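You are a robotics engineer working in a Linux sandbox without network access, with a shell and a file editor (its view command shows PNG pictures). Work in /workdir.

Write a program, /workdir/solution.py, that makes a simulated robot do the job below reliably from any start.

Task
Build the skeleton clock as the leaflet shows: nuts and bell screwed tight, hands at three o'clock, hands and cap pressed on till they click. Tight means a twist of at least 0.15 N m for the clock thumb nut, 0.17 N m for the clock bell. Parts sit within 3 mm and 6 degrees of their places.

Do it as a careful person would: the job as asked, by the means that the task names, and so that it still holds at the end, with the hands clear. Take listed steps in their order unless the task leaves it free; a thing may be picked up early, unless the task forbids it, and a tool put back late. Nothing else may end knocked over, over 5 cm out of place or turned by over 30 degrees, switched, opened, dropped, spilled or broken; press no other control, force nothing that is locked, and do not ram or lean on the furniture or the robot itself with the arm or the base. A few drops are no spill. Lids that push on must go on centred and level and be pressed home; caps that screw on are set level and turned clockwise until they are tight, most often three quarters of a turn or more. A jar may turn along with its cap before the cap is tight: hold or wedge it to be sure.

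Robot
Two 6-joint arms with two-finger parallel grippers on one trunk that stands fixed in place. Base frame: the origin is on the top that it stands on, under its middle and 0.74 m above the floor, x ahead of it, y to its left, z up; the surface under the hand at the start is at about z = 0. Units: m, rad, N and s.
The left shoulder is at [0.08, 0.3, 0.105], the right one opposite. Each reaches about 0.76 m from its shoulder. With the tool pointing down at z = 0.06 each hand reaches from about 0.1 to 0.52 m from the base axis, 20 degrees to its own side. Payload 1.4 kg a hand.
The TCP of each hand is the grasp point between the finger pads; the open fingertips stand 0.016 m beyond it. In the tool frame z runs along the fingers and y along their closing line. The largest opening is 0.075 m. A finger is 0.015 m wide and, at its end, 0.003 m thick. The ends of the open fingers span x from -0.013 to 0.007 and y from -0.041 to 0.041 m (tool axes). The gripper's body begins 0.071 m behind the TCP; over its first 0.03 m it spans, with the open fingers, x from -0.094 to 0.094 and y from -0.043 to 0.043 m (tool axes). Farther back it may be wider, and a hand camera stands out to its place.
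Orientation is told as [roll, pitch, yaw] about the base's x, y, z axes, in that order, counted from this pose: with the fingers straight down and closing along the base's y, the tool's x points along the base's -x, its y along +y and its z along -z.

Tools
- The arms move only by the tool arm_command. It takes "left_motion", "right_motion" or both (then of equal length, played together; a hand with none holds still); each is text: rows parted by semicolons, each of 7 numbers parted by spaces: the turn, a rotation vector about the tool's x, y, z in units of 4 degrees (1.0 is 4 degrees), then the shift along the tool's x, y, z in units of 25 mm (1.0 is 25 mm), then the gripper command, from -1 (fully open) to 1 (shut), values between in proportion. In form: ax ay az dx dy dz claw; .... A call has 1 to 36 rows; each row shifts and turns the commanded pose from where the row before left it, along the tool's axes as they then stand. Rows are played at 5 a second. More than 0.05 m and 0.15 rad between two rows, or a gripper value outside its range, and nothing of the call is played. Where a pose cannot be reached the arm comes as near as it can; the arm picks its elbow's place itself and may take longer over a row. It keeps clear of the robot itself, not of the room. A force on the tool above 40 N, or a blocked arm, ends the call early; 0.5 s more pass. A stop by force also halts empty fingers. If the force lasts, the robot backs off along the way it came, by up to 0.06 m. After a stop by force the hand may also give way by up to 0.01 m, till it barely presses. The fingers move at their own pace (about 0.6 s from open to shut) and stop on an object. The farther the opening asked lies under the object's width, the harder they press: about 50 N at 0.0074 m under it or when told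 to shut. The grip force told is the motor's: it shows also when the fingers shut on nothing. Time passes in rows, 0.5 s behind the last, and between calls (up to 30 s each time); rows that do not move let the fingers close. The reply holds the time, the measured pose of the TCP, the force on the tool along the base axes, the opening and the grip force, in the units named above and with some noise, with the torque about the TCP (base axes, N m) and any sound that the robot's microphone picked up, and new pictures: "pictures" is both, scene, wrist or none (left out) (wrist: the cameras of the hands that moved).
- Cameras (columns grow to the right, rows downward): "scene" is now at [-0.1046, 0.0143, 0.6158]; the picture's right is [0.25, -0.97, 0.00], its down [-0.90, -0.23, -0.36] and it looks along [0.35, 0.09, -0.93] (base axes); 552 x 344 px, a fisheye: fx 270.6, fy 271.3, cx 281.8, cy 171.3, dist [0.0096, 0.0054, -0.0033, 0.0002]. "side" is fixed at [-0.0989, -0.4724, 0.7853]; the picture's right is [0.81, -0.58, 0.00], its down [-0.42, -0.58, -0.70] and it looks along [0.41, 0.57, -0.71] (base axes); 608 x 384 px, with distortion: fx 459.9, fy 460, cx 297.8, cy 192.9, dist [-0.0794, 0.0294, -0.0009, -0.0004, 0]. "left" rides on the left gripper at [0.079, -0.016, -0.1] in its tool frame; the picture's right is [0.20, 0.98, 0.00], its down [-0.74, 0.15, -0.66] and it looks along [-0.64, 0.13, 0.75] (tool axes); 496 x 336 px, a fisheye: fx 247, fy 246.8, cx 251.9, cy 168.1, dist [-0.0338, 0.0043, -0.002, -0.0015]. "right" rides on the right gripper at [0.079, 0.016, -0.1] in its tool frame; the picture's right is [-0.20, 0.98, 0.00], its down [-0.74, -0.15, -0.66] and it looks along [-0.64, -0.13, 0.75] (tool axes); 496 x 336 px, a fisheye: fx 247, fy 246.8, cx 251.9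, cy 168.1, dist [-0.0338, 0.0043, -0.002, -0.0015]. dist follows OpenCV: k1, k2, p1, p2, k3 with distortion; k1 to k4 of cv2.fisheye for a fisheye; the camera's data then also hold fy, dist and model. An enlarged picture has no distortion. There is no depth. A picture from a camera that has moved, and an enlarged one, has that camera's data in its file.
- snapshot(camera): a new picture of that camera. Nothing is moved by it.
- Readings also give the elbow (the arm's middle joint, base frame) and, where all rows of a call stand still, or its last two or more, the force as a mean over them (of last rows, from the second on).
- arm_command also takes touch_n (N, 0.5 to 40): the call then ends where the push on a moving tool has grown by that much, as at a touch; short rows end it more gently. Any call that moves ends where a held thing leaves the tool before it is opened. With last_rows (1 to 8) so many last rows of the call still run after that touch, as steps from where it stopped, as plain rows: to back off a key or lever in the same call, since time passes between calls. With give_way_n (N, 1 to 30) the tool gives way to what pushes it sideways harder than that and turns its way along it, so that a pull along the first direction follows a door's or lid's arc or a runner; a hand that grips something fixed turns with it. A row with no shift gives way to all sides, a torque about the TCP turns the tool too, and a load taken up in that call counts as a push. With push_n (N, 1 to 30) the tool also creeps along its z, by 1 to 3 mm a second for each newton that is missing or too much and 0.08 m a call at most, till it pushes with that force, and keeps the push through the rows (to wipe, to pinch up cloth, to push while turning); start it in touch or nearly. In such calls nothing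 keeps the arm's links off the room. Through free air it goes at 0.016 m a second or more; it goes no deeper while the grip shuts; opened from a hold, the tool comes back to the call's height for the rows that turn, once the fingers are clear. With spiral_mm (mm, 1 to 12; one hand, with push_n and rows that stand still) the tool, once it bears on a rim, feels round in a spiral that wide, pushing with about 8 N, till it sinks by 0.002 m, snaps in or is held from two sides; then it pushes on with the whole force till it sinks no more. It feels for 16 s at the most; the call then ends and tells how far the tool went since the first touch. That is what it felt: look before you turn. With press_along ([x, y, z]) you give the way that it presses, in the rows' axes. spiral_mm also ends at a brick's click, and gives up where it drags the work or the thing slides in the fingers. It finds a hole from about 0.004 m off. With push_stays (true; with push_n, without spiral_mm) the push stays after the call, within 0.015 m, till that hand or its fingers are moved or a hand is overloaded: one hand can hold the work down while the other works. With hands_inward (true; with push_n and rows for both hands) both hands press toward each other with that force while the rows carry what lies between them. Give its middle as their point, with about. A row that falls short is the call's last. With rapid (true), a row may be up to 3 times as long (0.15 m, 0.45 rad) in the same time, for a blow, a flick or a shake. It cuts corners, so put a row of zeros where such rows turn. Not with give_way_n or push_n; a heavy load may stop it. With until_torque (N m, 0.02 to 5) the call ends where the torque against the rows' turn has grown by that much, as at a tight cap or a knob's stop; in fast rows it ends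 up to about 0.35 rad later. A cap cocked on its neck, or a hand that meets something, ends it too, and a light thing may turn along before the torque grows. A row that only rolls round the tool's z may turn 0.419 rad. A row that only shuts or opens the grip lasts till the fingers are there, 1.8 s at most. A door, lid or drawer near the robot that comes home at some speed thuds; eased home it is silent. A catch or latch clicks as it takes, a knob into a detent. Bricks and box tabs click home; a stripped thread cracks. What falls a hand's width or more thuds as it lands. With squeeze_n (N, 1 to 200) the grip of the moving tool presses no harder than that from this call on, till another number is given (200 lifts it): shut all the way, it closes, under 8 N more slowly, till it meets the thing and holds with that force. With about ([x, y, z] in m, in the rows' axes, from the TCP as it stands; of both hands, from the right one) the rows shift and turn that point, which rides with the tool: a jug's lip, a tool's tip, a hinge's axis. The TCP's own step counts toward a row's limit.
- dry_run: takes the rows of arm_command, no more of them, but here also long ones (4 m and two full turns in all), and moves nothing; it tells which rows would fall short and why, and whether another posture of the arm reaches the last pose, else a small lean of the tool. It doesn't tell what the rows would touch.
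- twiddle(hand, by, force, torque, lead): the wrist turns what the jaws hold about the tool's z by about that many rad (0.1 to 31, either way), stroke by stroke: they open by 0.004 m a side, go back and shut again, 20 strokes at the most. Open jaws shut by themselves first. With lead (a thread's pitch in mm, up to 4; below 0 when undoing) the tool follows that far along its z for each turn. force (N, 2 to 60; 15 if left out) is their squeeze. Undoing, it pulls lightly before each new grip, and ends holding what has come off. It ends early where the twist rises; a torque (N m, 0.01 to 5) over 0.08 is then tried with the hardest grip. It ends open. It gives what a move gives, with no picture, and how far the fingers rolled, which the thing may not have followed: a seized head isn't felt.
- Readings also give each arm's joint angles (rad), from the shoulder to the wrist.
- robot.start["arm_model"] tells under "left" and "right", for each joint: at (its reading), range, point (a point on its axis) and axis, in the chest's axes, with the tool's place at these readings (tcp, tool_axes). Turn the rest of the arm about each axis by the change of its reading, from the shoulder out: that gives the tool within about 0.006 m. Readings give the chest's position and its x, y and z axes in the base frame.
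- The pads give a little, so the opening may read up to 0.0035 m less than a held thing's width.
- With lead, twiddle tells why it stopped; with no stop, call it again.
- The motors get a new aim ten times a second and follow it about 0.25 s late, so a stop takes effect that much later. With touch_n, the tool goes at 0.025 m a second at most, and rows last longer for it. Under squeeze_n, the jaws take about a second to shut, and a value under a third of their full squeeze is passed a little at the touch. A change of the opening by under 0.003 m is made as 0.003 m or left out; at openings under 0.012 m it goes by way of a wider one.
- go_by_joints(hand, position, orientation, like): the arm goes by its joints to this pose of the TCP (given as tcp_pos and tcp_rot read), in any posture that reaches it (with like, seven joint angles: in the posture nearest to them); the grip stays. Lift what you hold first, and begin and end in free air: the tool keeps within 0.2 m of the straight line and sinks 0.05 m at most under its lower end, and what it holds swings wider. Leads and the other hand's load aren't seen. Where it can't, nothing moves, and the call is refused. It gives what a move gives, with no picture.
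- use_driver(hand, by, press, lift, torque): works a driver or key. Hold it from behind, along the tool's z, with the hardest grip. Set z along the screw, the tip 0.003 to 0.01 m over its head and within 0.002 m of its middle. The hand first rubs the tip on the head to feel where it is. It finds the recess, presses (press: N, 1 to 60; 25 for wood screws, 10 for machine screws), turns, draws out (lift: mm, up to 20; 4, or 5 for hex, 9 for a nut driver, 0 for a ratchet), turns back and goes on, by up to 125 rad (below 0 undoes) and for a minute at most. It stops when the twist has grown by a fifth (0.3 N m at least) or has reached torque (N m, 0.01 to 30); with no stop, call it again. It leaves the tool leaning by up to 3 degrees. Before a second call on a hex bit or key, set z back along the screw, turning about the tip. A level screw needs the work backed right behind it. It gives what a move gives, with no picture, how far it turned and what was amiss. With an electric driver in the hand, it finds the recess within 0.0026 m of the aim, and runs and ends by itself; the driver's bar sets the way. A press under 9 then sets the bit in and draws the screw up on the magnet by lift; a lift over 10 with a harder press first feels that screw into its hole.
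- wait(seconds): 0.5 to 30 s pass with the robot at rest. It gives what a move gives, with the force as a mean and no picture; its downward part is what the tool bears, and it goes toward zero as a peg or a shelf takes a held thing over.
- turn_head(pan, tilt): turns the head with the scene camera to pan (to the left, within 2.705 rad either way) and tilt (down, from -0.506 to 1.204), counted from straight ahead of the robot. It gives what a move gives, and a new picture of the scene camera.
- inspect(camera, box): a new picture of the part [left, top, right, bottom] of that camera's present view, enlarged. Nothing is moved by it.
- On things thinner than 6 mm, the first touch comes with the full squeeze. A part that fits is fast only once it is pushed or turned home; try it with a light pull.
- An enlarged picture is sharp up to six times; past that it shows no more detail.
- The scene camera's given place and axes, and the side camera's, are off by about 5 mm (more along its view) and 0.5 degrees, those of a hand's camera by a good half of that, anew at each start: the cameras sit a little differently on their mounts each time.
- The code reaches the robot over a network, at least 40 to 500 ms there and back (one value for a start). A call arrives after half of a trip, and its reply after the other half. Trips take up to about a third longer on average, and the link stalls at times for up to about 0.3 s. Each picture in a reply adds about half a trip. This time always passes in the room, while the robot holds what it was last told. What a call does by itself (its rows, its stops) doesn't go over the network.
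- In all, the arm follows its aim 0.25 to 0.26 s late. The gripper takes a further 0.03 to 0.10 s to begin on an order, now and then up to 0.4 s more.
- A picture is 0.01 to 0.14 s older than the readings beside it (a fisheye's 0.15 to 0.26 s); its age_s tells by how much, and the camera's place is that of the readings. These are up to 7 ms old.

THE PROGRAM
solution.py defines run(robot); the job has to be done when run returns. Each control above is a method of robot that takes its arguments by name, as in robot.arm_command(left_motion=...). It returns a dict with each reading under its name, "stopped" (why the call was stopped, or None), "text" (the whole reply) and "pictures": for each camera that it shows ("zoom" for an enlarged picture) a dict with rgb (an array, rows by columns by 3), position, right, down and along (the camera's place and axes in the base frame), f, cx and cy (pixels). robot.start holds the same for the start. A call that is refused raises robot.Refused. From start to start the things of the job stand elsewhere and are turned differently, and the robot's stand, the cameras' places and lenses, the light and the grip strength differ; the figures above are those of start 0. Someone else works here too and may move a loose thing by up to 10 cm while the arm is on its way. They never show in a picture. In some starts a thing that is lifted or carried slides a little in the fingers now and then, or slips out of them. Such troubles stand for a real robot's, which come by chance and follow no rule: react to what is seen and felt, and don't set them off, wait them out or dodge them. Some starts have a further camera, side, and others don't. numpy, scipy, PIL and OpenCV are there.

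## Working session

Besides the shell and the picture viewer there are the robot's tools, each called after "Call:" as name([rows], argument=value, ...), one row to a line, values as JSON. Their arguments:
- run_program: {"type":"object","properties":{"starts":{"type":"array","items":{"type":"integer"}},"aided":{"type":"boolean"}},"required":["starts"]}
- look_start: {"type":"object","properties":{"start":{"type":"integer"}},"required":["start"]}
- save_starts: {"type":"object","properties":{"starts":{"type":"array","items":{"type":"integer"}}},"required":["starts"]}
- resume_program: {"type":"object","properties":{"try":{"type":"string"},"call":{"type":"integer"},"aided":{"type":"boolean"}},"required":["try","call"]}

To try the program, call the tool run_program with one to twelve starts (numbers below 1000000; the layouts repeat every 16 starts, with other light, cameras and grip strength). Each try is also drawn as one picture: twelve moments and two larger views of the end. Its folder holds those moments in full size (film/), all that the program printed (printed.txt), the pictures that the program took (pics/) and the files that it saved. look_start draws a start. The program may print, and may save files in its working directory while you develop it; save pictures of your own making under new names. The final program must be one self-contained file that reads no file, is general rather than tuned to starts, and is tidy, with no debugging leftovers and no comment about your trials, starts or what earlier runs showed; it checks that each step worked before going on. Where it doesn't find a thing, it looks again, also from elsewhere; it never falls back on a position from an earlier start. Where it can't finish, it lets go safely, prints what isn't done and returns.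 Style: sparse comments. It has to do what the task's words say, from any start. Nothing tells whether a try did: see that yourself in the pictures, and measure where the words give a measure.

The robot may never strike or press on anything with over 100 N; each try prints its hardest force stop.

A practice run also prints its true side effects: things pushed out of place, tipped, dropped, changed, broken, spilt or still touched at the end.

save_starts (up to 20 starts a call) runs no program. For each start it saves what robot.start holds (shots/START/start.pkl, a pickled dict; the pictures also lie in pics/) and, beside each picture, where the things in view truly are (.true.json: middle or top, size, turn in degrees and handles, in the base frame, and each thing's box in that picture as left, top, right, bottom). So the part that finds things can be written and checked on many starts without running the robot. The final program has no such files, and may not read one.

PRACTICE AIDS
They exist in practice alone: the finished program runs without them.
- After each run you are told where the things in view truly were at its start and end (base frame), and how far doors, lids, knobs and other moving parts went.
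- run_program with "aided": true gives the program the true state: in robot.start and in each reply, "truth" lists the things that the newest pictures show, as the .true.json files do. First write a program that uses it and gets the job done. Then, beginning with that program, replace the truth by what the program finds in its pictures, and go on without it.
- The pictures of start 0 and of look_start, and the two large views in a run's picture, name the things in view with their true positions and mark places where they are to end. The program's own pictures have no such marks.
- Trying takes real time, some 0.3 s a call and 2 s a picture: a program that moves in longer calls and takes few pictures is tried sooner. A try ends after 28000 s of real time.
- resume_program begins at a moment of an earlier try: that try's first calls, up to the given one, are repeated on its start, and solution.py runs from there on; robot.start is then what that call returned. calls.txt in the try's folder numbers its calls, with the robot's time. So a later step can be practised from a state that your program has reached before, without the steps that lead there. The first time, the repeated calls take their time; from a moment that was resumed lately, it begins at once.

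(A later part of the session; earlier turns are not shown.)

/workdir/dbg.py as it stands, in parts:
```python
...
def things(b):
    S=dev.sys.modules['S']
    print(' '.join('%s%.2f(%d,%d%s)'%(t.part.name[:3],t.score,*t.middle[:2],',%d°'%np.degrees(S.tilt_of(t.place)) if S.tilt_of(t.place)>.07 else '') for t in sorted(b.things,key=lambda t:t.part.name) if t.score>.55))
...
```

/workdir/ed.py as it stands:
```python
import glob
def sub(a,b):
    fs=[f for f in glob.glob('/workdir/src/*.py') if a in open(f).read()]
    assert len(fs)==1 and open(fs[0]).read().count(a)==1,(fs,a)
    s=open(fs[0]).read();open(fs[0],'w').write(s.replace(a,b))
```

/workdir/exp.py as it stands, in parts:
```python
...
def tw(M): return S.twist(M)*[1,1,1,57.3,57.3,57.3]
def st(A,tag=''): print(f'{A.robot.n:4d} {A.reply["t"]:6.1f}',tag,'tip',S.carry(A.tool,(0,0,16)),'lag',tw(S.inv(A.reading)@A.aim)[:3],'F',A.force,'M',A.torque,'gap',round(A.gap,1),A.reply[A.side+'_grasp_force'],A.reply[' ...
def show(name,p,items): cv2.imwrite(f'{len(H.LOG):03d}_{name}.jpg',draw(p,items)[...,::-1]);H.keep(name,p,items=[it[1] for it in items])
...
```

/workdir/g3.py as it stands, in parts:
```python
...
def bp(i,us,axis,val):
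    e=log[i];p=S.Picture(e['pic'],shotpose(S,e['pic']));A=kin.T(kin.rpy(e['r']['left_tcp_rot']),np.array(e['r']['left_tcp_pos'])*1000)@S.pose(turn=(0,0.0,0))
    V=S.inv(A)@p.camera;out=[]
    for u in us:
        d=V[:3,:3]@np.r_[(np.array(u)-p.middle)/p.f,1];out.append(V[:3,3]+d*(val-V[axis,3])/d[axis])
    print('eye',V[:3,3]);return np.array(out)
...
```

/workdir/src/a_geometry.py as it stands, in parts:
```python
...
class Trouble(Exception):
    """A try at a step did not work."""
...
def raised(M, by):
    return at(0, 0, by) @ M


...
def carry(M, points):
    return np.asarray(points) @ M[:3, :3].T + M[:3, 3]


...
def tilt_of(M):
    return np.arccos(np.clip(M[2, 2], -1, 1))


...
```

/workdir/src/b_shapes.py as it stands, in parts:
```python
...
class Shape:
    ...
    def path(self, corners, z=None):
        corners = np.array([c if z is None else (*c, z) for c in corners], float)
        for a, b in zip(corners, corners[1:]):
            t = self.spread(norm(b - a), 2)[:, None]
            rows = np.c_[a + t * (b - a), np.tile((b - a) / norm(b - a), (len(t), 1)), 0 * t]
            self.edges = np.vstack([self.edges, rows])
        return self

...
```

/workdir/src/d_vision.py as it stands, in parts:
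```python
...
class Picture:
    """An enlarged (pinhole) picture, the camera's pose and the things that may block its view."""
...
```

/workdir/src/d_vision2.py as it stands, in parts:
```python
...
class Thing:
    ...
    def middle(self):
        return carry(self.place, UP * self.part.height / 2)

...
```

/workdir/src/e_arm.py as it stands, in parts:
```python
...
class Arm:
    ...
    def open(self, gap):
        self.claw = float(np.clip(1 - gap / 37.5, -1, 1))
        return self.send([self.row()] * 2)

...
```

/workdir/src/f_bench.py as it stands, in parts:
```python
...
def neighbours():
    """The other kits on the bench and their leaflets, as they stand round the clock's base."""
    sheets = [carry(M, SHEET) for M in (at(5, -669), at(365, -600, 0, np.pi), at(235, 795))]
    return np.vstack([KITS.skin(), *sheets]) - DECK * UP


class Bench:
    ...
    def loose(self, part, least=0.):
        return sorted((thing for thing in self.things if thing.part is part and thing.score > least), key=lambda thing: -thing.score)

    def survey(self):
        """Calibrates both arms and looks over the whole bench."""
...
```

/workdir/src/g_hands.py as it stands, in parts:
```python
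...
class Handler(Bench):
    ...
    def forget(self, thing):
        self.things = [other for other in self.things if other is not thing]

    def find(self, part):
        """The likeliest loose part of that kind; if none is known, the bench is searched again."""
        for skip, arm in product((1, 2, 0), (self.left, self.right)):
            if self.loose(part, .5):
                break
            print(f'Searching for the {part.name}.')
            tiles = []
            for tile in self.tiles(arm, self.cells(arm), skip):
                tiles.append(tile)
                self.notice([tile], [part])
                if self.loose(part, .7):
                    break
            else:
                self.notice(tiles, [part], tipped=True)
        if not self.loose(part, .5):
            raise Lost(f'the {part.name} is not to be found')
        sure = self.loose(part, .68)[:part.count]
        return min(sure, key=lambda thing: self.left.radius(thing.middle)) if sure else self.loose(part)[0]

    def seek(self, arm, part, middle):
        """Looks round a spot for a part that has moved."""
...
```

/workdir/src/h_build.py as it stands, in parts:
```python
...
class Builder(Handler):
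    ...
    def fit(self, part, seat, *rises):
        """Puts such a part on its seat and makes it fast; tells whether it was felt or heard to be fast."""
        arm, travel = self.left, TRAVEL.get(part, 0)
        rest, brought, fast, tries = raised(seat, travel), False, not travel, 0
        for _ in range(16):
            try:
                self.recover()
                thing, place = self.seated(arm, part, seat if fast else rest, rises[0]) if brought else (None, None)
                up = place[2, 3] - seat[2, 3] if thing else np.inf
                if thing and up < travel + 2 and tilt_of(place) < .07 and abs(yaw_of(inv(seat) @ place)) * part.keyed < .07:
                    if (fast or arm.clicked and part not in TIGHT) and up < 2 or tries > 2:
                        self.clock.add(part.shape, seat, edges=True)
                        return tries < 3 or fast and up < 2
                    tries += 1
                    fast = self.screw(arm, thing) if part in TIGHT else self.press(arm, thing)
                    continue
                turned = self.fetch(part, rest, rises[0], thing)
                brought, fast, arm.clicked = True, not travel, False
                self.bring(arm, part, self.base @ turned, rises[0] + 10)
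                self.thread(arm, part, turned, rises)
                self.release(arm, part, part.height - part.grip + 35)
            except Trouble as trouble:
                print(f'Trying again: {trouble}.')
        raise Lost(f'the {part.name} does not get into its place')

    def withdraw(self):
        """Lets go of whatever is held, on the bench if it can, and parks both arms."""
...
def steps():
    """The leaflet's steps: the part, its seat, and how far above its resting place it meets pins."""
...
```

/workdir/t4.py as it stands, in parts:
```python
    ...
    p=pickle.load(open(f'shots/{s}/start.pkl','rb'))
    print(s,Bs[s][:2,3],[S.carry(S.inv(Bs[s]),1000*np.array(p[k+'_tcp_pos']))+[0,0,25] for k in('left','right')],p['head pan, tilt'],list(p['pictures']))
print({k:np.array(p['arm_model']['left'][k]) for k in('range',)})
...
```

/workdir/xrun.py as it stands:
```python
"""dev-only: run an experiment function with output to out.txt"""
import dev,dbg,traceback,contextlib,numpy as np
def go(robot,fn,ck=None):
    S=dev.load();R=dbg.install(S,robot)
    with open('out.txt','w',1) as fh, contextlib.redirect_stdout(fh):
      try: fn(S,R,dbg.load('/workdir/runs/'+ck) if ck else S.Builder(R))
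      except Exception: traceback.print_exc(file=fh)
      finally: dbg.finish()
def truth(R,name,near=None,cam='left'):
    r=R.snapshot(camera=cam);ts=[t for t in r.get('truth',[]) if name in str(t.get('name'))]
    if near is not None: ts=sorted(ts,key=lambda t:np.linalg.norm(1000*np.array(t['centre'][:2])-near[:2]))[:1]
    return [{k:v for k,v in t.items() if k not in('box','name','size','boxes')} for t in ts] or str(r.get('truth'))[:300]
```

```bash
cd /workdir; python - <<'E'
from ed import sub
sub("steady = not free or gap != 3 and norm(miss[:2]) < (.55 if gap else 1)","steady = gap != 3 and norm(miss[:2]) < .55 if free else norm(miss[:2]) < .7")
sub("known = any(ghost.part is part and norm(ghost.middle - thing.middle) < 20 for ghost in self.ghosts)","known = any(thing.resembles(ghost) for ghost in self.ghosts)")
sub('''    def explains(self, other):''','''    def resembles(self, other):
        return self.part is other.part and norm(self.middle - other.middle) < 20 and tilt_of(inv(self.place) @ other.place) < .5

    def explains(self, other):''')
sub('''    def find(self, part):
        """The likeliest loose part of that kind; if none is known, the bench is searched again."""
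        for skip, arm in product((1, 2, 0), (self.left, self.right)):
            if self.loose(part, .5):
''','''    def reject(self, arm, thing):
        """Gives up a sighting that did not hold good, and looks round its spot."""
        self.forget(thing)
        self.ghosts.append(thing)
        self.seek(arm, thing.part, thing.middle)

    def find(self, part):
        """The likeliest loose part of that kind; if none is known, the bench is searched again."""
        for skip, arm in product((1, 2, 0), (self.left, self.right)):
            if self.loose(part, .6):
''')
sub('''                self.forget(thing)
                self.seek(arm, part, thing.middle)
                raise Trouble(f'the {part.name} is not where it was')''','''                self.reject(arm, thing)
                raise Trouble(f'the {part.name} is not where it was')''')
sub('''            self.forget(thing)
            self.seek(self.left if thing.middle[1] > 0 else self.right, part, thing.middle)
''','''            self.reject(self.left if thing.middle[1] > 0 else self.right, thing)
''')
E
cat > harness.py <<'E'
import dev,pickle,numpy as np,cv2,time,os
class Rec:
    """wraps the robot: counts calls, prints sounds, stops and (aided) true changes"""
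    def __init__(s,robot,verbose=True): s._r=robot;s.start=robot.start;s.Refused=robot.Refused;s.n=0;s.verbose=verbose;s.T=[];s.track(robot.start)
    def track(s,r):
        hands=[1000*np.array(r[k+'_tcp_pos']) for k in('left','right') if r.get(k+'_grasp_force',0)>5] if 'left_tcp_pos' in r else getattr(s,'hands',[])
        s.hands=hands;now=[t for t in r.get('truth') or [] if 'centre' in t]
        for t in now: t['c']=1000*np.array(t['centre'])
        fresh=[]
        for t in now:
            o=[o for o in s.T if o['name']==t['name'] and np.linalg.norm(o['c']-t['c'])<3.5 and abs(o.get('tilt',0)-t.get('tilt',0))<6]
            if not o: fresh.append(t)
        for t in fresh:
            if any(np.linalg.norm(h-t['c'])<55 for h in hands): continue
            same=[o for o in s.T if o['name']==t['name']]
            if len(same)>=(4 if 'pillar' in t['name'] or 'nut' in t['name'] else 1): print('   TRUE',s.n,t['name'][-12:],t['c'].round().astype(int),'tilt',t.get('tilt'),'yaw',t.get('yaw'))
            s.T.append(t)
    def __getattr__(s,k):
        if k.startswith('_'): raise AttributeError(k)
        f=getattr(s._r,k)
        def g(**a):
            r=f(**a);s.n+=1
            if k!='dry_run': s.track(r)
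            st=r.get('stopped') or ''
            if r.get('heard') or 'left the tool' in st or 'passed its limit' in st or 'blocked' in st:
                h='left' if 'left_motion' in a else 'right'
                print('   EVENT',s.n,r.get('heard'),st[:80],(1000*np.array(r.get(h+'_tcp_pos',[0]))).round())
            return r
        return g
LOG=[]
def keep(tag,pic,**k):
    LOG.append(dict(tag=tag,shot=pic.shot,camera=pic.camera,**k))
def patch(S):
    o=S.Picture.__init__
    def init(s,shot,*a,**k): o(s,shot,*a,**k);s.shot=shot
    S.Picture.__init__=init
def save(): pickle.dump(LOG,open('log.pkl','wb'))
E
cat > solution.py <<'E'
import sys; sys.path.insert(0,'/workdir')
import xrun,dbg,numpy as np
def main(S,R,b):
    b.ghosts=[];b.kits=S.neighbours()
    for i,step in list(enumerate(S.steps()))[18:]+list(enumerate(S.steps()))[10:12]:
        print('fast',b.fit(*step));dbg.save(b,'%02d'%(i+1))
    b.withdraw()
def run(robot): xrun.go(robot,main,'034_start5/ck_18_822.pkl')
E
```

```text
(no output)
```

Call:
resume_program(try="034_start5", call=822, aided=true)

```text
start 5: the program ran to its end; ended at 1780 s after 304 calls; force stops 0; side effects: none; picture: runs/037_start5/film.png
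truly, at the start (base frame, m): spring barrel middle [0.274, 0.519, 0.008], turned 80.0 degrees; large brass wheel middle [0.174, 0.284, 0.017], turned -20.0 degrees; copper wheel middle [0.122, 0.411, 0.019], turned -8.0 degrees; steel escape wheel middle [0.539, 0.474, 0.021], turned 23.0 degrees; blue anchor middle [0.277, 0.368, 0.031], turned -56.0 degrees; clock pillar middle [0.349, 0.59, 0.022], turned -111.0 degrees; clock pillar middle [0.353, 0.409, 0.032], turned -94.0 degrees; clock pillar middle [0.437, 0.302, 0.032], turned -4.0 degrees; clock pillar middle [0.381, 0.541, 0.022], turned -10.0 degrees; front plate middle [0.38, -0.055, 0.014], turned -90.0 degrees; enamel clock face middle [0.424, -0.231, 0.015], turned -102.0 degrees; clock thumb nut middle [0.094, 0.131, 0.007], turned 161.0 degrees; clock thumb nut middle [0.174, -0.079, 0.007], turned 45.0 degrees; clock thumb nut middle [0.204, -0.139, 0.007], turned -9.0 degrees; clock thumb nut middle [0.144, -0.13, 0.007], turned 125.0 degrees; short hour hand middle [0.206, -0.209, 0.005], turned -109.0 degrees
truly, at the end (base frame, m): spring barrel middle [0.252, 0.13, 0.033], turned -147.0 degrees; large brass wheel middle [0.294, 0.13, 0.042], turned 37.0 degrees; copper wheel middle [0.323, 0.103, 0.044], turned -145.0 degrees; steel escape wheel middle [0.344, 0.13, 0.046], turned -23.0 degrees; blue anchor middle [0.368, 0.13, 0.046], turned -90.0 degrees; clock pillar middle [0.23, 0.185, 0.047], turned -142.0 degrees; clock pillar middle [0.38, 0.075, 0.047], turned -142.0 degrees; clock pillar middle [0.38, 0.185, 0.047], turned -21.0 degrees; clock pillar middle [0.23, 0.075, 0.047], turned -86.0 degrees; front plate middle [0.305, 0.13, 0.07], turned -90.0 degrees; enamel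 clock face middle [0.295, 0.13, 0.075], turned -90.0 degrees; clock thumb nut middle [0.38, 0.075, 0.079], turned 147.0 degrees; clock thumb nut middle [0.38, 0.185, 0.079], turned 90.0 degrees; clock thumb nut middle [0.204, -0.139, 0.007], turned -9.0 degrees; clock thumb nut middle [0.144, -0.13, 0.007], turned 125.0 degrees; short hour hand middle [0.295, 0.119, 0.088], turned -89.0 degrees
```

```bash
cd /workdir/runs/037_start5; wc -l out.txt; grep -v -E '_base|_hold|as much as was asked|_locate|dry_run' out.txt | cut -c1-150 | head -90
```

```text
162 out.txt
plan cap [ 108. -159.   14.] 0.77 tilt 0 merit 0.64 lean 0.40
   836 shut tip [110.6 -160.4 13.6] lag [-4.3 -2.9 -3.6] F [0.1 -4.6 3.6] M [0.04 0.04 0.04] gap 12.6 
   miss [-6.24  0.01 13.72] [-1.05  1.89 -0.58]
   miss [ 0.74 -0.28 12.96] [ 0.33 -0.33  1.14]
   miss [ 1.1   1.38 10.49] [-0.1  -0.03  0.27]
   miss [-0.03 -0.47 11.61] [-0.2  -0.12 -0.2 ]
   miss [ 0.96 -0.1   0.01] [-0.48  0.13 -0.25]
   849 entered 9.0 tip [311.4 125.0 108.3] lag [-4.6 -0.8 -3.8] F [1.0 -1.6 2.3] M [0.06 0.11 0.08] gap 12.2 
   849 lowered 1.4 tip [311.4 125.0 108.3] lag [-4.6 -0.8 -3.8] F [1.0 -1.6 2.3] M [0.06 0.11 0.08] gap 12.2 
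   0854_seated cap 0.89/149 [-0.0 -0.2 1.6 -0.4 -0.6 -0.0] tilt0
   864 pressed 10 None tip [311.2 125.5 119.9] lag [0.1 -0.4 -0.2] F [0.4 -0.8 11.9] M [-0.09 -0.01 0.01] gap 2.9 
   EVENT 865 snap  [300. 142. 133.]
   865 pressed 15 snap tip [311.1 125.9 118.9] lag [-0.5 -0.6 -1.2] F [0.2 -1.0 16.1] M [-0.09 -0.05 0.01] gap 2.9 
   0871_seated cap 0.88/136 [0.1 0.3 1.0 -0.8 -1.1 -0.0] tilt1
fast True
== checkpoint 19 871 t=1174 cpu=21
plan thumb nut [110. 128.  11.] 0.8 tilt 1 merit 0.92 lean 0.25
   885 shut tip [107.5 125.8 8.1] lag [-3.7 0.6 -6.3] F [-2.2 2.1 0.9] M [-0.08 -0.02 0.03] gap 22.3 
   miss [-1.96  1.68  6.05] [0.21 0.6  0.72]
   miss [-2.07 -1.24  6.86] [-0.19  0.13 -0.55]
   miss [ 2.71 -2.25  9.03] [-0.3  -0.45  0.02]
   miss [-3.06  0.77  5.48] [-0.21  0.43  0.04]
   miss [0.58 0.26 6.46] [ 0.73 -0.29  0.16]
   miss [1.57 0.85 5.89] [-0.07  0.01 -0.2 ]
   miss [-0.54  0.13  5.37] [-0.2   0.14  0.23]
   miss [-1.26  0.43  4.63] [ 0.22  0.06 -0.26]
   miss [ 0.32 -0.41  8.74] [-0.08 -0.21  0.16]
   miss [-0.3  -0.03  0.58] [-0.46  0.68 -0.1 ]
   909 entered 3.4 tip [392.6 70.4 84.8] lag [0.3 0.1 0.1] F [2.2 -2.5 7.7] M [0.01 -0.07 0.01] gap 22.3 stopped in row 3 (left hand): the force 
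   TRUE 910 ck thumb nut [380  75  85] tilt 0 yaw 159.0
   0913_seated thumb  0.85/149 [-0.3 0.2 1.1 -0.3 0.3 -0.0] tilt0
   920 turned z 78.6 tip [392.6 69.3 81.8] lag [1.8 -0.1 -1.6] F [-4.8 2.8 -0.9] M [0.09 -0.04 0.11] gap 23.0 
   927 turned z 78.9 tip [392.9 69.2 84.0] lag [2.4 -0.3 -0.8] F [5.5 -5.5 4.4] M [-0.10 -0.02 0.11] gap 22.3 
   934 turned z 78.5 tip [393.2 70.0 84.8] lag [1.6 0.3 0.9] F [4.7 -5.2 5.9] M [-0.12 -0.13 0.09] gap 23.0 
   941 turned z 78.1 tip [393.2 69.7 85.2] lag [1.3 0.6 1.8] F [4.3 -3.9 6.4] M [-0.22 -0.10 0.05] gap 22.3 
   948 turned z 77.6 tip [393.1 69.9 84.4] lag [2.5 0.5 0.8] F [4.9 -5.2 5.8] M [-0.12 -0.08 0.11] gap 23.0 
   955 turned z 76.9 tip [393.3 69.4 83.1] lag [1.4 0.4 1.0] F [4.9 -4.6 5.4] M [-0.17 -0.12 0.09] gap 22.7 
   962 turned z 76.8 tip [392.8 69.4 82.7] lag [1.9 -0.0 0.7] F [5.8 -4.9 5.5] M [-0.12 -0.06 0.10] gap 22.7 
   TRUE 963 ck thumb nut [380  75  81] tilt 0 yaw -116.0
   969 turned z 76.1 tip [393.2 70.3 82.3] lag [2.3 1.0 0.7] F [4.4 -4.5 4.0] M [-0.05 0.02 0.08] gap 22.7 
   976 turned z 75.5 tip [393.1 69.5 81.2] lag [0.9 1.7 1.7] F [4.5 -4.7 5.7] M [-0.11 -0.17 0.07] gap 22.3 
   983 turned z 74.7 tip [392.9 69.2 79.3] lag [1.5 1.6 -0.8] F [5.5 -5.2 2.3] M [-0.09 -0.15 0.06] gap 23.0 
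   990 turned z 74.2 tip [393.1 69.5 79.6] lag [2.2 2.2 -0.1] F [-3.8 1.7 1.4] M [-0.15 -0.11 0.10] gap 22.3 
   997 turned z 74.0 tip [396.6 70.2 80.6] lag [0.0 0.0 0.0] F [-0.5 0.1 0.9] M [-0.16 -0.02 -0.25] gap 22.3 stopped in row 9 (left hand): the torque
   999 tighten 0.30 tip [395.9 69.3 80.7] lag [-0.7 0.7 0.2] F [-3.5 2.4 0.7] M [-0.03 0.06 -0.02] gap 22.3 
   1000 tighten 0.30 tip [396.2 69.4 80.5] lag [-0.3 0.6 -0.0] F [-9.4 5.7 -0.9] M [-0.08 -0.14 0.20] gap 22.3 
   1001 tighten 0.30 tip [395.5 68.7 80.7] lag [-1.0 1.1 0.3] F [-3.4 2.5 0.6] M [-0.03 -0.21 0.35] gap 22.3 
   1002 tighten 0.30 tip [395.3 68.5 80.7] lag [-1.1 1.1 0.3] F [1.0 1.0 0.5] M [0.03 0.03 0.41] gap 22.3 
   1007_seated thumb  0.83/149 [-0.0 0.1 0.6 -0.2 0.2 -0.0] tilt0
fast True
== checkpoint 11 1007 t=1491 cpu=42
plan thumb nut [185. -83.  11.] 0.76 tilt 3 merit 0.84 lean 0.55
   1020 shut tip [185.2 -85.0 13.2] lag [8.2 -0.3 -2.4] F [-1.4 4.2 2.0] M [-0.04 0.04 -0.03] gap 22.7 
   miss [-4.45  5.79 16.72] [0.65 0.67 1.04]
   miss [-0.37 -0.17  6.99] [-0.1  -0.12  1.07]
   miss [-0.03  0.1   0.08] [0.19 0.46 0.33]
   1029 entered 3.9 tip [395.2 179.7 84.4] lag [0.1 0.3 0.3] F [-0.3 -1.2 7.1] M [0.02 -0.05 -0.03] gap 22.7 stopped in row 4 (left hand): the force 
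   TRUE 1030 ck thumb nut [380 185  85] tilt 0 yaw 103.0
   1034_seated thumb  0.82/149 [0.5 -0.0 -0.2 0.2 -0.0 0.0] tilt0
   1041 turned z 77.4 tip [394.1 179.5 82.1] lag [3.2 -0.5 0.7] F [4.3 -3.8 6.3] M [-0.18 -0.11 0.09] gap 22.3 
   1047 turned z 77.2 tip [393.9 179.4 83.3] lag [1.2 -1.4 0.2] F [5.6 -3.1 3.8] M [-0.17 -0.11 0.10] gap 23.0 
   1053 turned z 76.7 tip [393.6 179.3 82.2] lag [1.4 -1.2 0.2] F [5.0 -2.6 3.5] M [-0.12 -0.09 0.11] gap 22.3 
   1060 turned z 76.2 tip [394.0 180.1 82.5] lag [1.1 -0.7 1.2] F [4.5 -2.7 4.0] M [-0.04 -0.07 0.09] gap 22.7 
   1067 turned z 75.5 tip [393.9 179.2 81.6] lag [2.4 0.3 0.8] F [5.1 -2.9 3.5] M [-0.18 -0.11 0.08] gap 22.7 
   1074 turned z 75.2 tip [393.7 178.3 81.7] lag [1.2 0.8 0.6] F [2.8 -1.7 1.6] M [-0.02 -0.16 0.08] gap 22.3 
   1081 turned z 74.7 tip [394.1 179.7 80.4] lag [2.5 1.2 1.0] F [0.8 -1.1 1.6] M [-0.13 -0.11 0.08] gap 23.0 
   TRUE 1082 ck thumb nut [380 185  81] tilt 0 yaw -170.0
   1088 turned z 74.0 tip [394.0 180.2 80.2] lag [2.6 -0.0 0.8] F [4.2 -2.5 3.6] M [-0.13 -0.13 0.10] gap 22.3 
   1095 turned z 73.7 tip [394.1 179.2 77.7] lag [1.9 1.5 0.3] F [5.1 -2.6 3.0] M [-0.09 -0.07 0.10] gap 23.0 
   1102 turned z 72.9 tip [393.7 178.2 78.2] lag [2.2 0.7 0.5] F [5.7 -2.8 3.6] M [-0.12 -0.07 0.11] gap 22.3 
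   1109 turned z 72.3 tip [394.1 180.5 77.3] lag [2.4 0.4 1.1] F [5.0 -2.8 5.4] M [-0.14 -0.02 0.09] gap 23.0 
   1116 turned z 71.8 tip [393.9 179.7 78.3] lag [0.0 0.0 0.0] F [0.8 -0.2 1.4] M [-0.07 -0.05 -0.19] gap 22.7 stopped in row 7 (left hand): the torqu
   1118 tighten 0.30 tip [393.7 179.4 78.4] lag [-0.2 0.0 0.1] F [6.7 -1.7 3.6] M [-0.12 -0.13 0.07] gap 22.3 
   1119 tighten 0.30 tip [393.5 178.7 78.4] lag [-0.7 0.5 0.2] F [-5.2 1.4 -1.9] M [0.11 0.13 0.23] gap 22.3 
   1120 tighten 0.30 tip [393.5 178.5 78.4] lag [-0.9 0.7 0.2] F [-1.1 1.1 -0.2] M [0.12 0.24 0.38] gap 22.3 
   1121 tighten 0.30 tip [393.6 178.5 78.5] lag [-0.7 0.8 0.2] F [-7.9 2.8 -3.4] M [0.09 0.05 0.37] gap 22.3 
   1125_seated thumb  0.89/149 [0.4 0.2 -0.3 -0.6 0.7 0.0] tilt0
fast True
== checkpoint 12 1125 t=1775 cpu=51
```

```bash
cd /workdir; python - <<'E'
from ed import sub
sub("(.014, -.012, -.022, .02, .022, .03)","(.02, -.022, -.028, .025, .028, .035)")
sub('''            over = raised(goal, rise + gap) @ inv(self.hold)
''','''            over = goal @ at(*miss[:2] * (.35 if count > 1 else 0), rise + (2 if count else 3)) @ inv(self.hold)
''')
sub('''        for gap in 3, 2, 2, 2, 2, 2, 2, 2, None:
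''','''        for count in range(10):
''')
sub("steady = gap != 3 and norm(miss[:2]) < .55 if free else norm(miss[:2]) < .7","steady = norm(miss[:2]) < .5 + .04 * count and (count or not free)")
sub("if not gap or steady and miss[2] < rise + 4.5 and norm(miss[3:5]) < .012 and abs(miss[5]) * part.keyed < .012:","if count == 9 or steady and miss[2] < rise + 4.5 and max(norm(miss[3:5]), abs(miss[5]) * part.keyed) < .012:")
sub('''        cost[(room < 8) |''','''        u, v, _ = carry(inv(self.base), spots).T
        cost[(abs(u - 40) < 140) & (abs(v - 245) < 160) | (abs(u - 85) < 115) & (abs(v + 170) < 70)] = np.inf
        cost[(room < 8) |''')
E
cat > sol_main.py <<'E'
import sys; sys.path.insert(0,'/workdir')
import xrun,dbg,numpy as np
CK=None;FIRST=0;LAST=19
def main(S,R,b):
    try:
        if not CK: b.survey();dbg.things(b);dbg.save(b,'00')
        for i,step in list(enumerate(S.steps()))[FIRST:LAST]:
            if not b.fit(*step): print('NOT FAST')
            dbg.save(b,'%02d'%(i+1))
        print('BUILT')
    finally: b.withdraw()
def run(robot): xrun.go(robot,main,CK)
E
cp sol_main.py solution.py
cat > rep.py <<'E'
"""compact report of a run: python rep.py 038 [start]"""
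import sys,glob,re
for d in sorted(glob.glob(f'/workdir/runs/{sys.argv[1]}_start{sys.argv[2] if len(sys.argv)>2 else "*"}')):
    try: L=open(d+'/out.txt').read().split('\n')
    except FileNotFoundError: continue
    print('#####',d.split('/')[-1],len(L),'lines');out=[];last='';ck=''
    for l in L:
        if l.startswith('== checkpoint'): ck=l.split()[2];last=l
        elif l.startswith(('Trying','Searching','NOT','BUILT','S.','While','Not','Stop','Trace','The ')) or 'Error' in l or 'EVENT' in l and ' snap ' not in l or 'STOP' in l:
            out.append(f'{ck}: '+re.sub(' +',' ',l.replace('Trying again: ',''))[:110])
    n=int(sys.argv[3]) if len(sys.argv)>3 else 14
    print('\n'.join(out if len(out)<=n else out[:n-4]+['...%d more'%(len(out)-n)]+out[-4:]));print(last)
E
```

```text
(no output)
```

Call:
run_program(starts=[32,34,35,42], aided=true)

```text
start 32: the program ran to its end; ended at 642 s after 342 calls; force stops 0; side effects: none; picture: runs/038_start32/film.png
truly, at the start (base frame, m): spring barrel middle [0.433, 0.533, 0.008], turned -98.0 degrees; large brass wheel middle [0.451, 0.261, 0.017], turned -78.0 degrees; copper wheel middle [0.313, 0.51, 0.019], turned 5.0 degrees; steel escape wheel middle [0.487, 0.342, 0.021], turned 39.0 degrees; blue anchor middle [0.357, 0.374, 0.031], turned -57.0 degrees; clock pillar middle [0.568, 0.379, 0.022], turned -91.0 degrees; clock pillar middle [0.123, 0.189, 0.022], turned -168.0 degrees; clock pillar middle [0.301, 0.44, 0.032], turned 16.0 degrees; clock pillar middle [0.325, 0.243, 0.022], turned 53.0 degrees; front plate middle [0.399, -0.049, 0.014], turned -88.0 degrees; enamel clock face middle [0.44, -0.238, 0.015], turned -83.0 degrees; clock thumb nut middle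 [0.234, -0.008, 0.007], turned -46.0 degrees; clock thumb nut middle [0.255, -0.058, 0.007], turned -97.0 degrees; clock thumb nut middle [0.149, -0.14, 0.007], turned 91.0 degrees; clock thumb nut middle [0.196, -0.174, 0.007], turned 27.0 degrees; short hour hand middle [0.217, -0.106, 0.005], turned -90.0 degrees
truly, at the end (base frame, m): spring barrel middle [0.438, 0.536, 0.008], turned -97.0 degrees; large brass wheel middle [0.451, 0.261, 0.017], turned -78.0 degrees; copper wheel middle [0.313, 0.51, 0.019], turned 5.0 degrees; steel escape wheel middle [0.487, 0.342, 0.021], turned 39.0 degrees; blue anchor middle [0.357, 0.374, 0.031], turned -57.0 degrees; clock pillar middle [0.568, 0.379, 0.022], turned -91.0 degrees; clock pillar middle [0.123, 0.189, 0.022], turned -168.0 degrees; clock pillar middle [0.301, 0.44, 0.032], turned 16.0 degrees; clock pillar middle [0.325, 0.243, 0.022], turned 53.0 degrees; front plate middle [0.399, -0.049, 0.014], turned -88.0 degrees; enamel clock face middle [0.44, -0.238, 0.015], turned -83.0 degrees; clock thumb nut middle [0.234, -0.008, 0.007], turned -46.0 degrees; clock thumb nut middle [0.255, -0.058, 0.007], turned -97.0 degrees; clock thumb nut middle [0.149, -0.14, 0.007], turned 91.0 degrees; clock thumb nut middle [0.196, -0.174, 0.007], turned 27.0 degrees; short hour hand middle [0.217, -0.106, 0.005], turned -90.0 degrees

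start 34: the program ran to its end; ended at 538 s after 268 calls; force stops 0; side effects: none; picture: runs/038_start34/film.png
truly, at the start (base frame, m): spring barrel middle [0.358, 0.515, 0.018], turned -60.0 degrees; large brass wheel middle [0.452, 0.653, 0.017], turned 89.0 degrees; copper wheel middle [0.26, 0.367, 0.029], turned 115.0 degrees; steel escape wheel middle [0.375, 0.639, 0.021], turned 96.0 degrees; blue anchor middle [0.342, 0.094, 0.021], turned -132.0 degrees; clock pillar middle [0.444, 0.59, 0.022], turned 1.0 degrees; clock pillar middle [0.454, 0.354, 0.022], turned 88.0 degrees; clock pillar middle [0.463, 0.409, 0.022], turned 108.0 degrees; clock pillar middle [0.452, 0.502, 0.022], turned -134.0 degrees; front plate middle [0.411, 0.049, 0.014], turned -95.0 degrees; enamel clock face middle [0.434, -0.103, 0.015], turned -76.0 degrees; clock thumb nut middle [0.273, 0.062, 0.007], turned 11.0 degrees; clock thumb nut middle [0.182, 0.038, 0.007], turned -171.0 degrees; clock thumb nut middle [0.037, 0.088, 0.007], turned -77.0 degrees; clock thumb nut middle [0.239, 0.012, 0.007], turned -49.0 degrees; short hour hand middle [0.257, -0.079, 0.005], turned -23.0 degrees
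truly, at the end (base frame, m): spring barrel middle [0.253, 0.23, 0.033], turned -119.0 degrees; large brass wheel middle [0.295, 0.23, 0.042], turned 22.0 degrees; copper wheel middle [0.322, 0.203, 0.044], turned 70.0 degrees; steel escape wheel middle [0.309, 0.646, 0.02], turned 48.0 degrees; blue anchor middle [0.342, 0.094, 0.021], turned -132.0 degrees; clock pillar middle [0.444, 0.59, 0.022], turned 1.0 degrees; clock pillar middle [0.454, 0.354, 0.022], turned 88.0 degrees; clock pillar middle [0.463, 0.409, 0.022], turned 108.0 degrees; clock pillar middle [0.452, 0.502, 0.022], turned -134.0 degrees; front plate middle [0.411, 0.049, 0.014], turned -95.0 degrees; enamel clock face middle [0.434, -0.103, 0.015], turned -76.0 degrees; clock thumb nut middle [0.273, 0.062, 0.007], turned 11.0 degrees; clock thumb nut middle [0.182, 0.038, 0.007], turned -171.0 degrees; clock thumb nut middle [0.037, 0.088, 0.007], turned -77.0 degrees; clock thumb nut middle [0.239, 0.012, 0.007], turned -49.0 degrees; short hour hand middle [0.257, -0.079, 0.005], turned -23.0 degrees

start 35: the program ran to its end; ended at 649 s after 369 calls; force stops 0; side effects: none; picture: runs/038_start35/film.png
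truly, at the start (base frame, m): spring barrel middle [0.363, 0.442, 0.018], turned 140.0 degrees; large brass wheel middle [0.446, 0.336, 0.027], turned -58.0 degrees; copper wheel middle [0.158, 0.318, 0.019], turned 79.0 degrees; steel escape wheel middle [0.178, 0.513, 0.021], turned -100.0 degrees; blue anchor middle [0.118, 0.182, 0.021], turned 65.0 degrees; clock pillar middle [0.252, 0.34, 0.032], turned -96.0 degrees; clock pillar middle [0.439, 0.254, 0.022], turned -130.0 degrees; clock pillar middle [0.343, 0.35, 0.032], turned -69.0 degrees; clock pillar middle [0.343, 0.27, 0.008], turned 0.0 degrees; front plate middle [0.356, -0.048, 0.014], turned -94.0 degrees; enamel clock face middle [0.431, -0.261, 0.01], turned -172.0 degrees; clock thumb nut middle [0.22, -0.031, 0.007], turned 130.0 degrees; clock thumb nut middle [0.057, 0.079, 0.007], turned 124.0 degrees; clock thumb nut middle [0.228, -0.196, 0.007], turned -115.0 degrees; clock thumb nut middle [0.116, -0.159, 0.007], turned -32.0 degrees; short hour hand middle [0.212, -0.08, 0.005], turned 12.0 degrees
truly, at the end (base frame, m): spring barrel middle [0.252, 0.13, 0.033], turned -26.0 degrees; large brass wheel middle [0.295, 0.13, 0.042], turned -96.0 degrees; copper wheel middle [0.158, 0.318, 0.019], turned 79.0 degrees; steel escape wheel middle [0.178, 0.513, 0.021], turned -100.0 degrees; blue anchor middle [0.141, 0.14, 0.012], turned 53.0 degrees; clock pillar middle [0.252, 0.34, 0.032], turned -96.0 degrees; clock pillar middle [0.439, 0.254, 0.022], turned -130.0 degrees; clock pillar middle [0.343, 0.35, 0.032], turned -69.0 degrees; clock pillar middle [0.343, 0.27, 0.008], turned 0.0 degrees; front plate middle [0.356, -0.048, 0.014], turned -94.0 degrees; enamel clock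 face middle [0.431, -0.261, 0.01], turned -172.0 degrees; clock thumb nut middle [0.22, -0.031, 0.007], turned 130.0 degrees; clock thumb nut middle [0.057, 0.079, 0.007], turned 124.0 degrees; clock thumb nut middle [0.228, -0.196, 0.007], turned -115.0 degrees; clock thumb nut middle [0.116, -0.159, 0.007], turned -32.0 degrees; short hour hand middle [0.212, -0.08, 0.005], turned 12.0 degrees

start 42: the program ran to its end; ended at 1000 s after 459 calls; force stops 0; side effects: none; picture: runs/038_start42/film.png
truly, at the start (base frame, m): spring barrel middle [0.363, 0.451, 0.018], turned -58.0 degrees; large brass wheel middle [0.616, 0.495, 0.017], turned 88.0 degrees; copper wheel middle [0.155, 0.456, 0.019], turned -164.0 degrees; steel escape wheel middle [0.02, 0.557, 0.021], turned -62.0 degrees; blue anchor middle [0.392, 0.049, 0.019], turned 157.0 degrees; clock pillar middle [0.236, 0.483, 0.032], turned 47.0 degrees; clock pillar middle [0.523, 0.556, 0.022], turned -112.0 degrees; clock pillar middle [0.463, 0.342, 0.022], turned -11.0 degrees; clock pillar middle [0.492, 0.137, 0.022], turned 86.0 degrees; front plate middle [0.374, 0.052, 0.014], turned -90.0 degrees; enamel clock face middle [0.438, -0.092, 0.015], turned -86.0 degrees; clock thumb nut middle [0.147, 0.193, 0.007], turned 112.0 degrees; clock thumb nut middle [0.187, 0.092, 0.007], turned -132.0 degrees; clock thumb nut middle [0.12, 0.018, 0.007], turned -13.0 degrees; clock thumb nut middle [0.187, 0.011, 0.007], turned -6.0 degrees; short hour hand middle [0.246, -0.033, 0.005], turned 143.0 degrees
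truly, at the end (base frame, m): spring barrel middle [0.252, 0.23, 0.033], turned -119.0 degrees; large brass wheel middle [0.296, 0.23, 0.042], turned 56.0 degrees; copper wheel middle [0.322, 0.203, 0.044], turned 119.0 degrees; steel escape wheel middle [0.018, 0.715, 0.015], turned -41.0 degrees; blue anchor middle [0.392, 0.049, 0.019], turned 157.0 degrees; clock pillar middle [0.236, 0.483, 0.032], turned 47.0 degrees; clock pillar middle [0.523, 0.556, 0.022], turned -112.0 degrees; clock pillar middle [0.463, 0.342, 0.022], turned -11.0 degrees; clock pillar middle [0.492, 0.137, 0.022], turned 86.0 degrees; front plate middle [0.374, 0.052, 0.014], turned -90.0 degrees; enamel clock face middle [0.438, -0.092, 0.015], turned -86.0 degrees; clock thumb nut middle [0.147, 0.193, 0.007], turned 112.0 degrees; clock thumb nut middle [0.187, 0.092, 0.007], turned -132.0 degrees; clock thumb nut middle [0.12, 0.018, 0.007], turned -13.0 degrees; clock thumb nut middle [0.187, 0.011, 0.007], turned -6.0 degrees; short hour hand middle [0.246, -0.033, 0.005], turned 143.0 degrees
```

```bash
cd /workdir; python rep.py 038
```

```text
##### 038_start32 97 lines
00: something is in the way by the barrel.
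00: something is in the way by the barrel.
00: something is in the way by the barrel.
00: something is in the way by the barrel.
00: something is in the way by the barrel.
00: something is in the way by the barrel.
00: something is in the way by the barrel.
00: something is in the way by the barrel.
00: something is in the way by the barrel.
00: something is in the way by the barrel.
...4 more
00: something is in the way by the barrel.
00: the fingers missed the barrel.
00: Traceback (most recent call last):
00: S.Lost: the barrel does not get into its place
== checkpoint 00 143 t=186 cpu=131
##### 038_start34 154 lines
03: the escape wheel is not where it was.
03: there is no way to take the escape wheel.
03: there is no way to take the escape wheel.
03: there is no way to take the escape wheel.
03: there is no way to take the escape wheel.
03: there is no way to take the escape wheel.
03: there is no way to take the escape wheel.
03: there is no way to take the escape wheel.
03: there is no way to take the escape wheel.
03: there is no way to take the escape wheel.
...4 more
03: there is no way to take the escape wheel.
03: there is no way to take the escape wheel.
03: Traceback (most recent call last):
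03: S.Lost: the escape wheel does not get into its place
== checkpoint 03 248 t=408 cpu=90
##### 038_start35 128 lines
02: something is in the way by the copper wheel.
02: the copper wheel is not where it was.
02: the copper wheel is not where it was.
02: the copper wheel is not where it was.
02: the copper wheel is not where it was.
02: the copper wheel is not where it was.
02: the copper wheel is not where it was.
02: the copper wheel is not where it was.
02: the copper wheel is not where it was.
02: the copper wheel is not where it was.
...4 more
02: the copper wheel is not where it was.
02: the copper wheel is not where it was.
02: Traceback (most recent call last):
02: S.Lost: the copper wheel does not get into its place
== checkpoint 02 198 t=377 cpu=162
##### 038_start42 241 lines
03:  EVENT 248 None stopped in row 5 (left hand): the held thing left the tool; the commanded pose i [ 30. 571. 18
03:  STOP (130, 130, None) -3.0 q [-1.68 0.07 1.52 1.43 1.61 0.12] elbow 57.0 tip [ 32. 566. 163.] goal [0.25 0.15
03: stopped in row 5 (left hand): the held thing left the tool; the commanded pose is now the measured one.
03: there is no way to take the escape wheel.
03: there is no way to take the escape wheel.
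03: there is no way to take the escape wheel.
03: there is no way to take the escape wheel.
03: there is no way to take the escape wheel.
03: there is no way to take the escape wheel.
03: the escape wheel is not where it was.
...6 more
03: something is in the way by the escape wheel.
03: there is no way to take the escape wheel.
03: Traceback (most recent call last):
03: S.Lost: the escape wheel does not get into its place
== checkpoint 03 230 t=485 cpu=377
```

```bash
cd /workdir/runs; head -22 038_start32/out.txt | cut -c1-400; echo; grep -v -E '_base|miss' 038_start34/out.txt | sed -n '/checkpoint 03/,$p' | head -22 | cut -c1-170; head -1 038_start34/out.txt
```

```text
   no go: there is no clear way
   no go: there is no clear way
   no go: there is no clear way
anc0.60(351,381) bar0.82(418,534) bel0.69(476,429) bra0.85(439,261) cap0.93(122,-254) cop0.76(301,513) dia0.90(443,-238) esc0.81(476,344) fro0.86(376,-47) hou0.88(221,-93) min0.92(318,-166) pil0.86(557,378) pil0.83(314,245) pil0.79(113,189) pil0.75(288,445) thu0.86(152,-140) thu0.85(239,-7) thu0.78(259,-58) thu0.66(431,-73,64°) thu0.63(346,-27,55°) thu0.60(348,-77,65°) thu0.58(197,362,94°) thu0.58
== checkpoint 00 143 t=186 cpu=131
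plan barrel [419. 535.   6.] 0.82 tilt 1 merit 0.86 lean 0.10
   0147_locate barrel 0.86/311 [3.8 -0.4 1.0 0.5 -0.5 -0.0] tilt0
   0151_locate barrel 0.84/311 [0.0 0.2 -0.8 0.1 0.1 0.0] tilt0
   157 blocked tip [421.8 533.4 9.3] lag [0.0 -0.0 0.0] F [-4.3 -1.6 12.6] M [-0.21 -0.06 0.00] gap 65.0 stopped in row 3 (left hand): the force 
Trying again: something is in the way by the barrel.
plan barrel [423. 534.   6.] 0.82 tilt 0 merit 0.86 lean 0.10
   0161_locate barrel 0.83/311 [-1.8 1.2 1.1 -0.0 0.0 0.0] tilt0
   0164_locate barrel 0.81/311 [0.1 0.8 -0.5 0.1 0.1 0.0] tilt1
   169 blocked tip [419.4 535.3 10.1] lag [0.0 -0.0 -0.0] F [-1.5 -1.3 2.7] M [-0.05 -0.13 0.00] gap 65.0 stopped in row 3 (left hand): the force 
Trying again: something is in the way by the barrel.
plan barrel [421. 536.   7.] 0.82 tilt 1 merit 0.86 lean 0.10
   0173_locate barrel 0.82/311 [2.4 -2.5 0.2 -0.3 -0.1 0.0] tilt0
   0177_locate barrel 0.87/311 [-0.3 -0.0 -0.6 0.1 0.0 0.0] tilt0
   183 blocked tip [421.0 532.0 9.7] lag [0.0 0.0 0.0] F [-2.0 -1.4 2.2] M [-0.11 0.02 0.03] gap 65.0 stopped in row 3 (left hand): the force 
Trying again: something is in the way by the barrel.
plan barrel [423. 534.   6.] 0.82 tilt 0 merit 0.86 lean 0.10
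   0187_locate barrel 0.83/311 [-3.8 2.7 0.7 0.0 -0.1 0.0] tilt0

== checkpoint 03 248 t=408 cpu=90
plan escape wheel [377. 643.  24.] 0.89 tilt 1 merit 0.95 lean 0.25
   TRUE 250 escape wheel [309 646  20] tilt 134 yaw 48.0
   0251_locate escape 0.03/221 [9.5 9.7 7.7 -1.1 -0.8 -0.0] tilt0
Trying again: the escape wheel is not where it was.
plan escape wheel [319. 581.  19.] 0.75 tilt 72 merit 0.0 0.0
Trying again: there is no way to take the escape wheel.
plan escape wheel [319. 581.  19.] 0.75 tilt 72 merit 0.0 0.0
Trying again: there is no way to take the escape wheel.
plan escape wheel [319. 581.  19.] 0.75 tilt 72 merit 0.0 0.0
Trying again: there is no way to take the escape wheel.
plan escape wheel [227. 649.  20.] 0.77 tilt 52 merit 0.0 0.0
Trying again: there is no way to take the escape wheel.
plan escape wheel [227. 649.  20.] 0.77 tilt 52 merit 0.0 0.0
Trying again: there is no way to take the escape wheel.
plan escape wheel [227. 649.  20.] 0.77 tilt 52 merit 0.0 0.0
Trying again: there is no way to take the escape wheel.
plan escape wheel [244. 648.  22.] 0.76 tilt 52 merit 0.0 0.0
Trying again: there is no way to take the escape wheel.
plan escape wheel [244. 648.  22.] 0.76 tilt 52 merit 0.0 0.0
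Trying again: there is no way to take the escape wheel.
plan escape wheel [244. 648.  22.] 0.76 tilt 52 merit 0.0 0.0
   no go: there is no clear way
```

```bash
cd /workdir/runs; grep -v -E '_base|miss' 038_start35/out.txt | sed -n '/checkpoint 02/,$p' | head -20 | cut -c1-170; head -1 038_start35/out.txt; echo; grep -v -E '_base|miss' 038_start42/out.txt | sed -n '/checkpoint 03/,$p' | head -40 | cut -c1-170; head -1 038_start42/out.txt
```

```text
== checkpoint 02 198 t=377 cpu=162
plan copper wheel [157. 311.  19.] 0.87 tilt 1 merit 0.18 lean -0.40
   bare [130.  20.   0.] 889 0.677
   bare [160.  20.   0.] 889 0.679
   bare [100.  20.   0.] 889 0.812
   bare [145.  50.   0.] 889 0.732
   bare [115. -10.   0.] 889 0.26
   bare [145. -10.   0.] 889 0.346
   bare [115.  50.   0.] 889 0.776
   bare [100. -40.   0.] 889 0.129
   bare [115.   5.   0.] 889 0.0
   0220_locate copper 0.78/302 [3.6 3.9 9.2 0.2 -0.4 0.0] tilt0
   0224_locate copper 0.86/301 [-0.0 -0.4 -1.3 0.0 0.1 0.0] tilt0
   228 blocked tip [160.7 317.9 56.5] lag [-0.0 0.0 0.0] F [1.8 9.0 1.6] M [-0.11 0.01 -0.08] gap 28.6 
Trying again: something is in the way by the copper wheel.
plan copper wheel [160. 314.  27.] 0.87 tilt 0 merit 0.31 lean -0.40
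   0234_locate copper 0.53/302 [-3.0 -2.8 -10.8 -0.4 -0.1 -0.0] tilt0
   0237_locate copper 0.34/283 [-0.8 -0.2 3.1 0.1 -0.3 -0.0] tilt0
Trying again: the copper wheel is not where it was.
plan copper wheel [158. 314.  18.] 0.86 tilt 1 merit 0.23 lean -0.40
   no go: there is no clear way

== checkpoint 03 230 t=485 cpu=377
plan escape wheel [ 14. 565.  25.] 0.72 tilt 2 merit 1.0 lean 0.10
   0233_locate escape 0.66/226 [-0.3 -3.1 1.7 -1.3 -0.9 0.0] tilt0
   0237_locate escape 0.70/225 [0.9 0.1 -0.1 0.0 0.1 0.0] tilt0
   0243_locate escape 0.67/203 [0.5 0.4 -0.1 -0.0 -0.1 0.0] tilt0
   245 shut tip [14.2 562.6 38.1] lag [0.3 -2.2 0.3] F [-0.2 0.4 0.0] M [0.02 -0.01 -0.08] gap 14.9 
   0247_hold escape 0.82/139 [0.5 0.7 0.1 1.0 0.9 0.0] tilt2
   TRUE 248 escape wheel [ 18 715  15] tilt 66 yaw -41.0
   EVENT 248 None stopped in row 5 (left hand): the held thing left the tool; the commanded pose i [ 30. 571. 180.]
   STOP (130, 130, None) -3.0 q [-1.68  0.07  1.52  1.43  1.61  0.12] elbow 57.0 tip [ 32. 566. 163.] goal [0.25 0.15 1.65 1.24 1.58 0.  ] least 57 [[0.056, 0.3389, 0.367
Trying again: stopped in row 5 (left hand): the held thing left the tool; the commanded pose is now the measured one.
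   0254_seated escape 0.14/239 [-0.2 -0.3 0.2 0.5 0.1 0.0] tilt1
   0257_seated escape 0.10/237 [0.1 0.3 -0.1 -0.1 0.3 0.0] tilt0
   0260_seated escape 0.22/238 [-0.5 -0.8 -0.9 -0.2 0.7 -0.0] tilt1
plan escape wheel [-62. 604.  24.] 0.74 tilt 57 merit 0.0 0.0
Trying again: there is no way to take the escape wheel.
   0262_seated escape 0.21/239 [-0.1 -0.7 -1.2 -0.0 0.0 0.0] tilt0
   0265_seated escape 0.14/244 [0.1 -0.1 8.9 -0.3 -2.0 -0.0] tilt2
   0268_seated escape 0.11/241 [-0.1 -0.0 0.4 0.5 -0.2 0.0] tilt1
   0271_seated escape 0.21/239 [-0.2 -0.6 -0.4 -0.0 -0.1 -0.0] tilt0
plan escape wheel [-62. 604.  24.] 0.74 tilt 57 merit 0.0 0.0
Trying again: there is no way to take the escape wheel.
   0273_seated escape 0.18/238 [-0.4 -0.6 -0.5 -0.1 0.2 0.0] tilt1
   0276_seated escape 0.16/234 [-0.5 -0.5 9.7 -0.6 0.4 0.0] tilt1
   0279_seated escape 0.12/241 [-0.2 -0.2 0.4 0.2 -0.4 0.0] tilt1
   0282_seated escape 0.18/243 [0.3 -0.4 -1.0 0.4 -0.8 0.0] tilt1
plan escape wheel [-62. 604.  24.] 0.74 tilt 57 merit 0.0 0.0
Trying again: there is no way to take the escape wheel.
   0287_seated escape 0.15/232 [-0.5 -0.2 8.8 0.2 2.0 0.0] tilt2
   0290_seated escape 0.11/239 [0.1 -0.1 -0.6 0.1 -0.1 0.0] tilt0
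   0293_seated escape 0.21/238 [-0.5 -0.5 -0.8 0.3 0.8 -0.0] tilt1
plan escape wheel [-74. 575.  19.] 0.79 tilt 71 merit 0.0 0.0
Trying again: there is no way to take the escape wheel.
   0295_seated escape 0.21/242 [-0.2 0.2 0.8 0.2 -0.5 0.0] tilt1
   0298_seated escape 0.15/238 [0.1 -0.4 0.1 0.2 0.1 0.0] tilt0
   0301_seated escape 0.11/237 [0.1 0.3 -0.7 0.2 0.6 0.0] tilt0
   0304_seated escape 0.20/239 [0.2 -0.7 -1.4 0.4 -0.3 -0.0] tilt0
plan escape wheel [-74. 575.  19.] 0.79 tilt 71 merit 0.0 0.0
Trying again: there is no way to take the escape wheel.
   0306_seated escape 0.20/240 [-0.2 -0.7 -1.0 0.0 0.1 0.0] tilt0
   no go: there is no clear way
```

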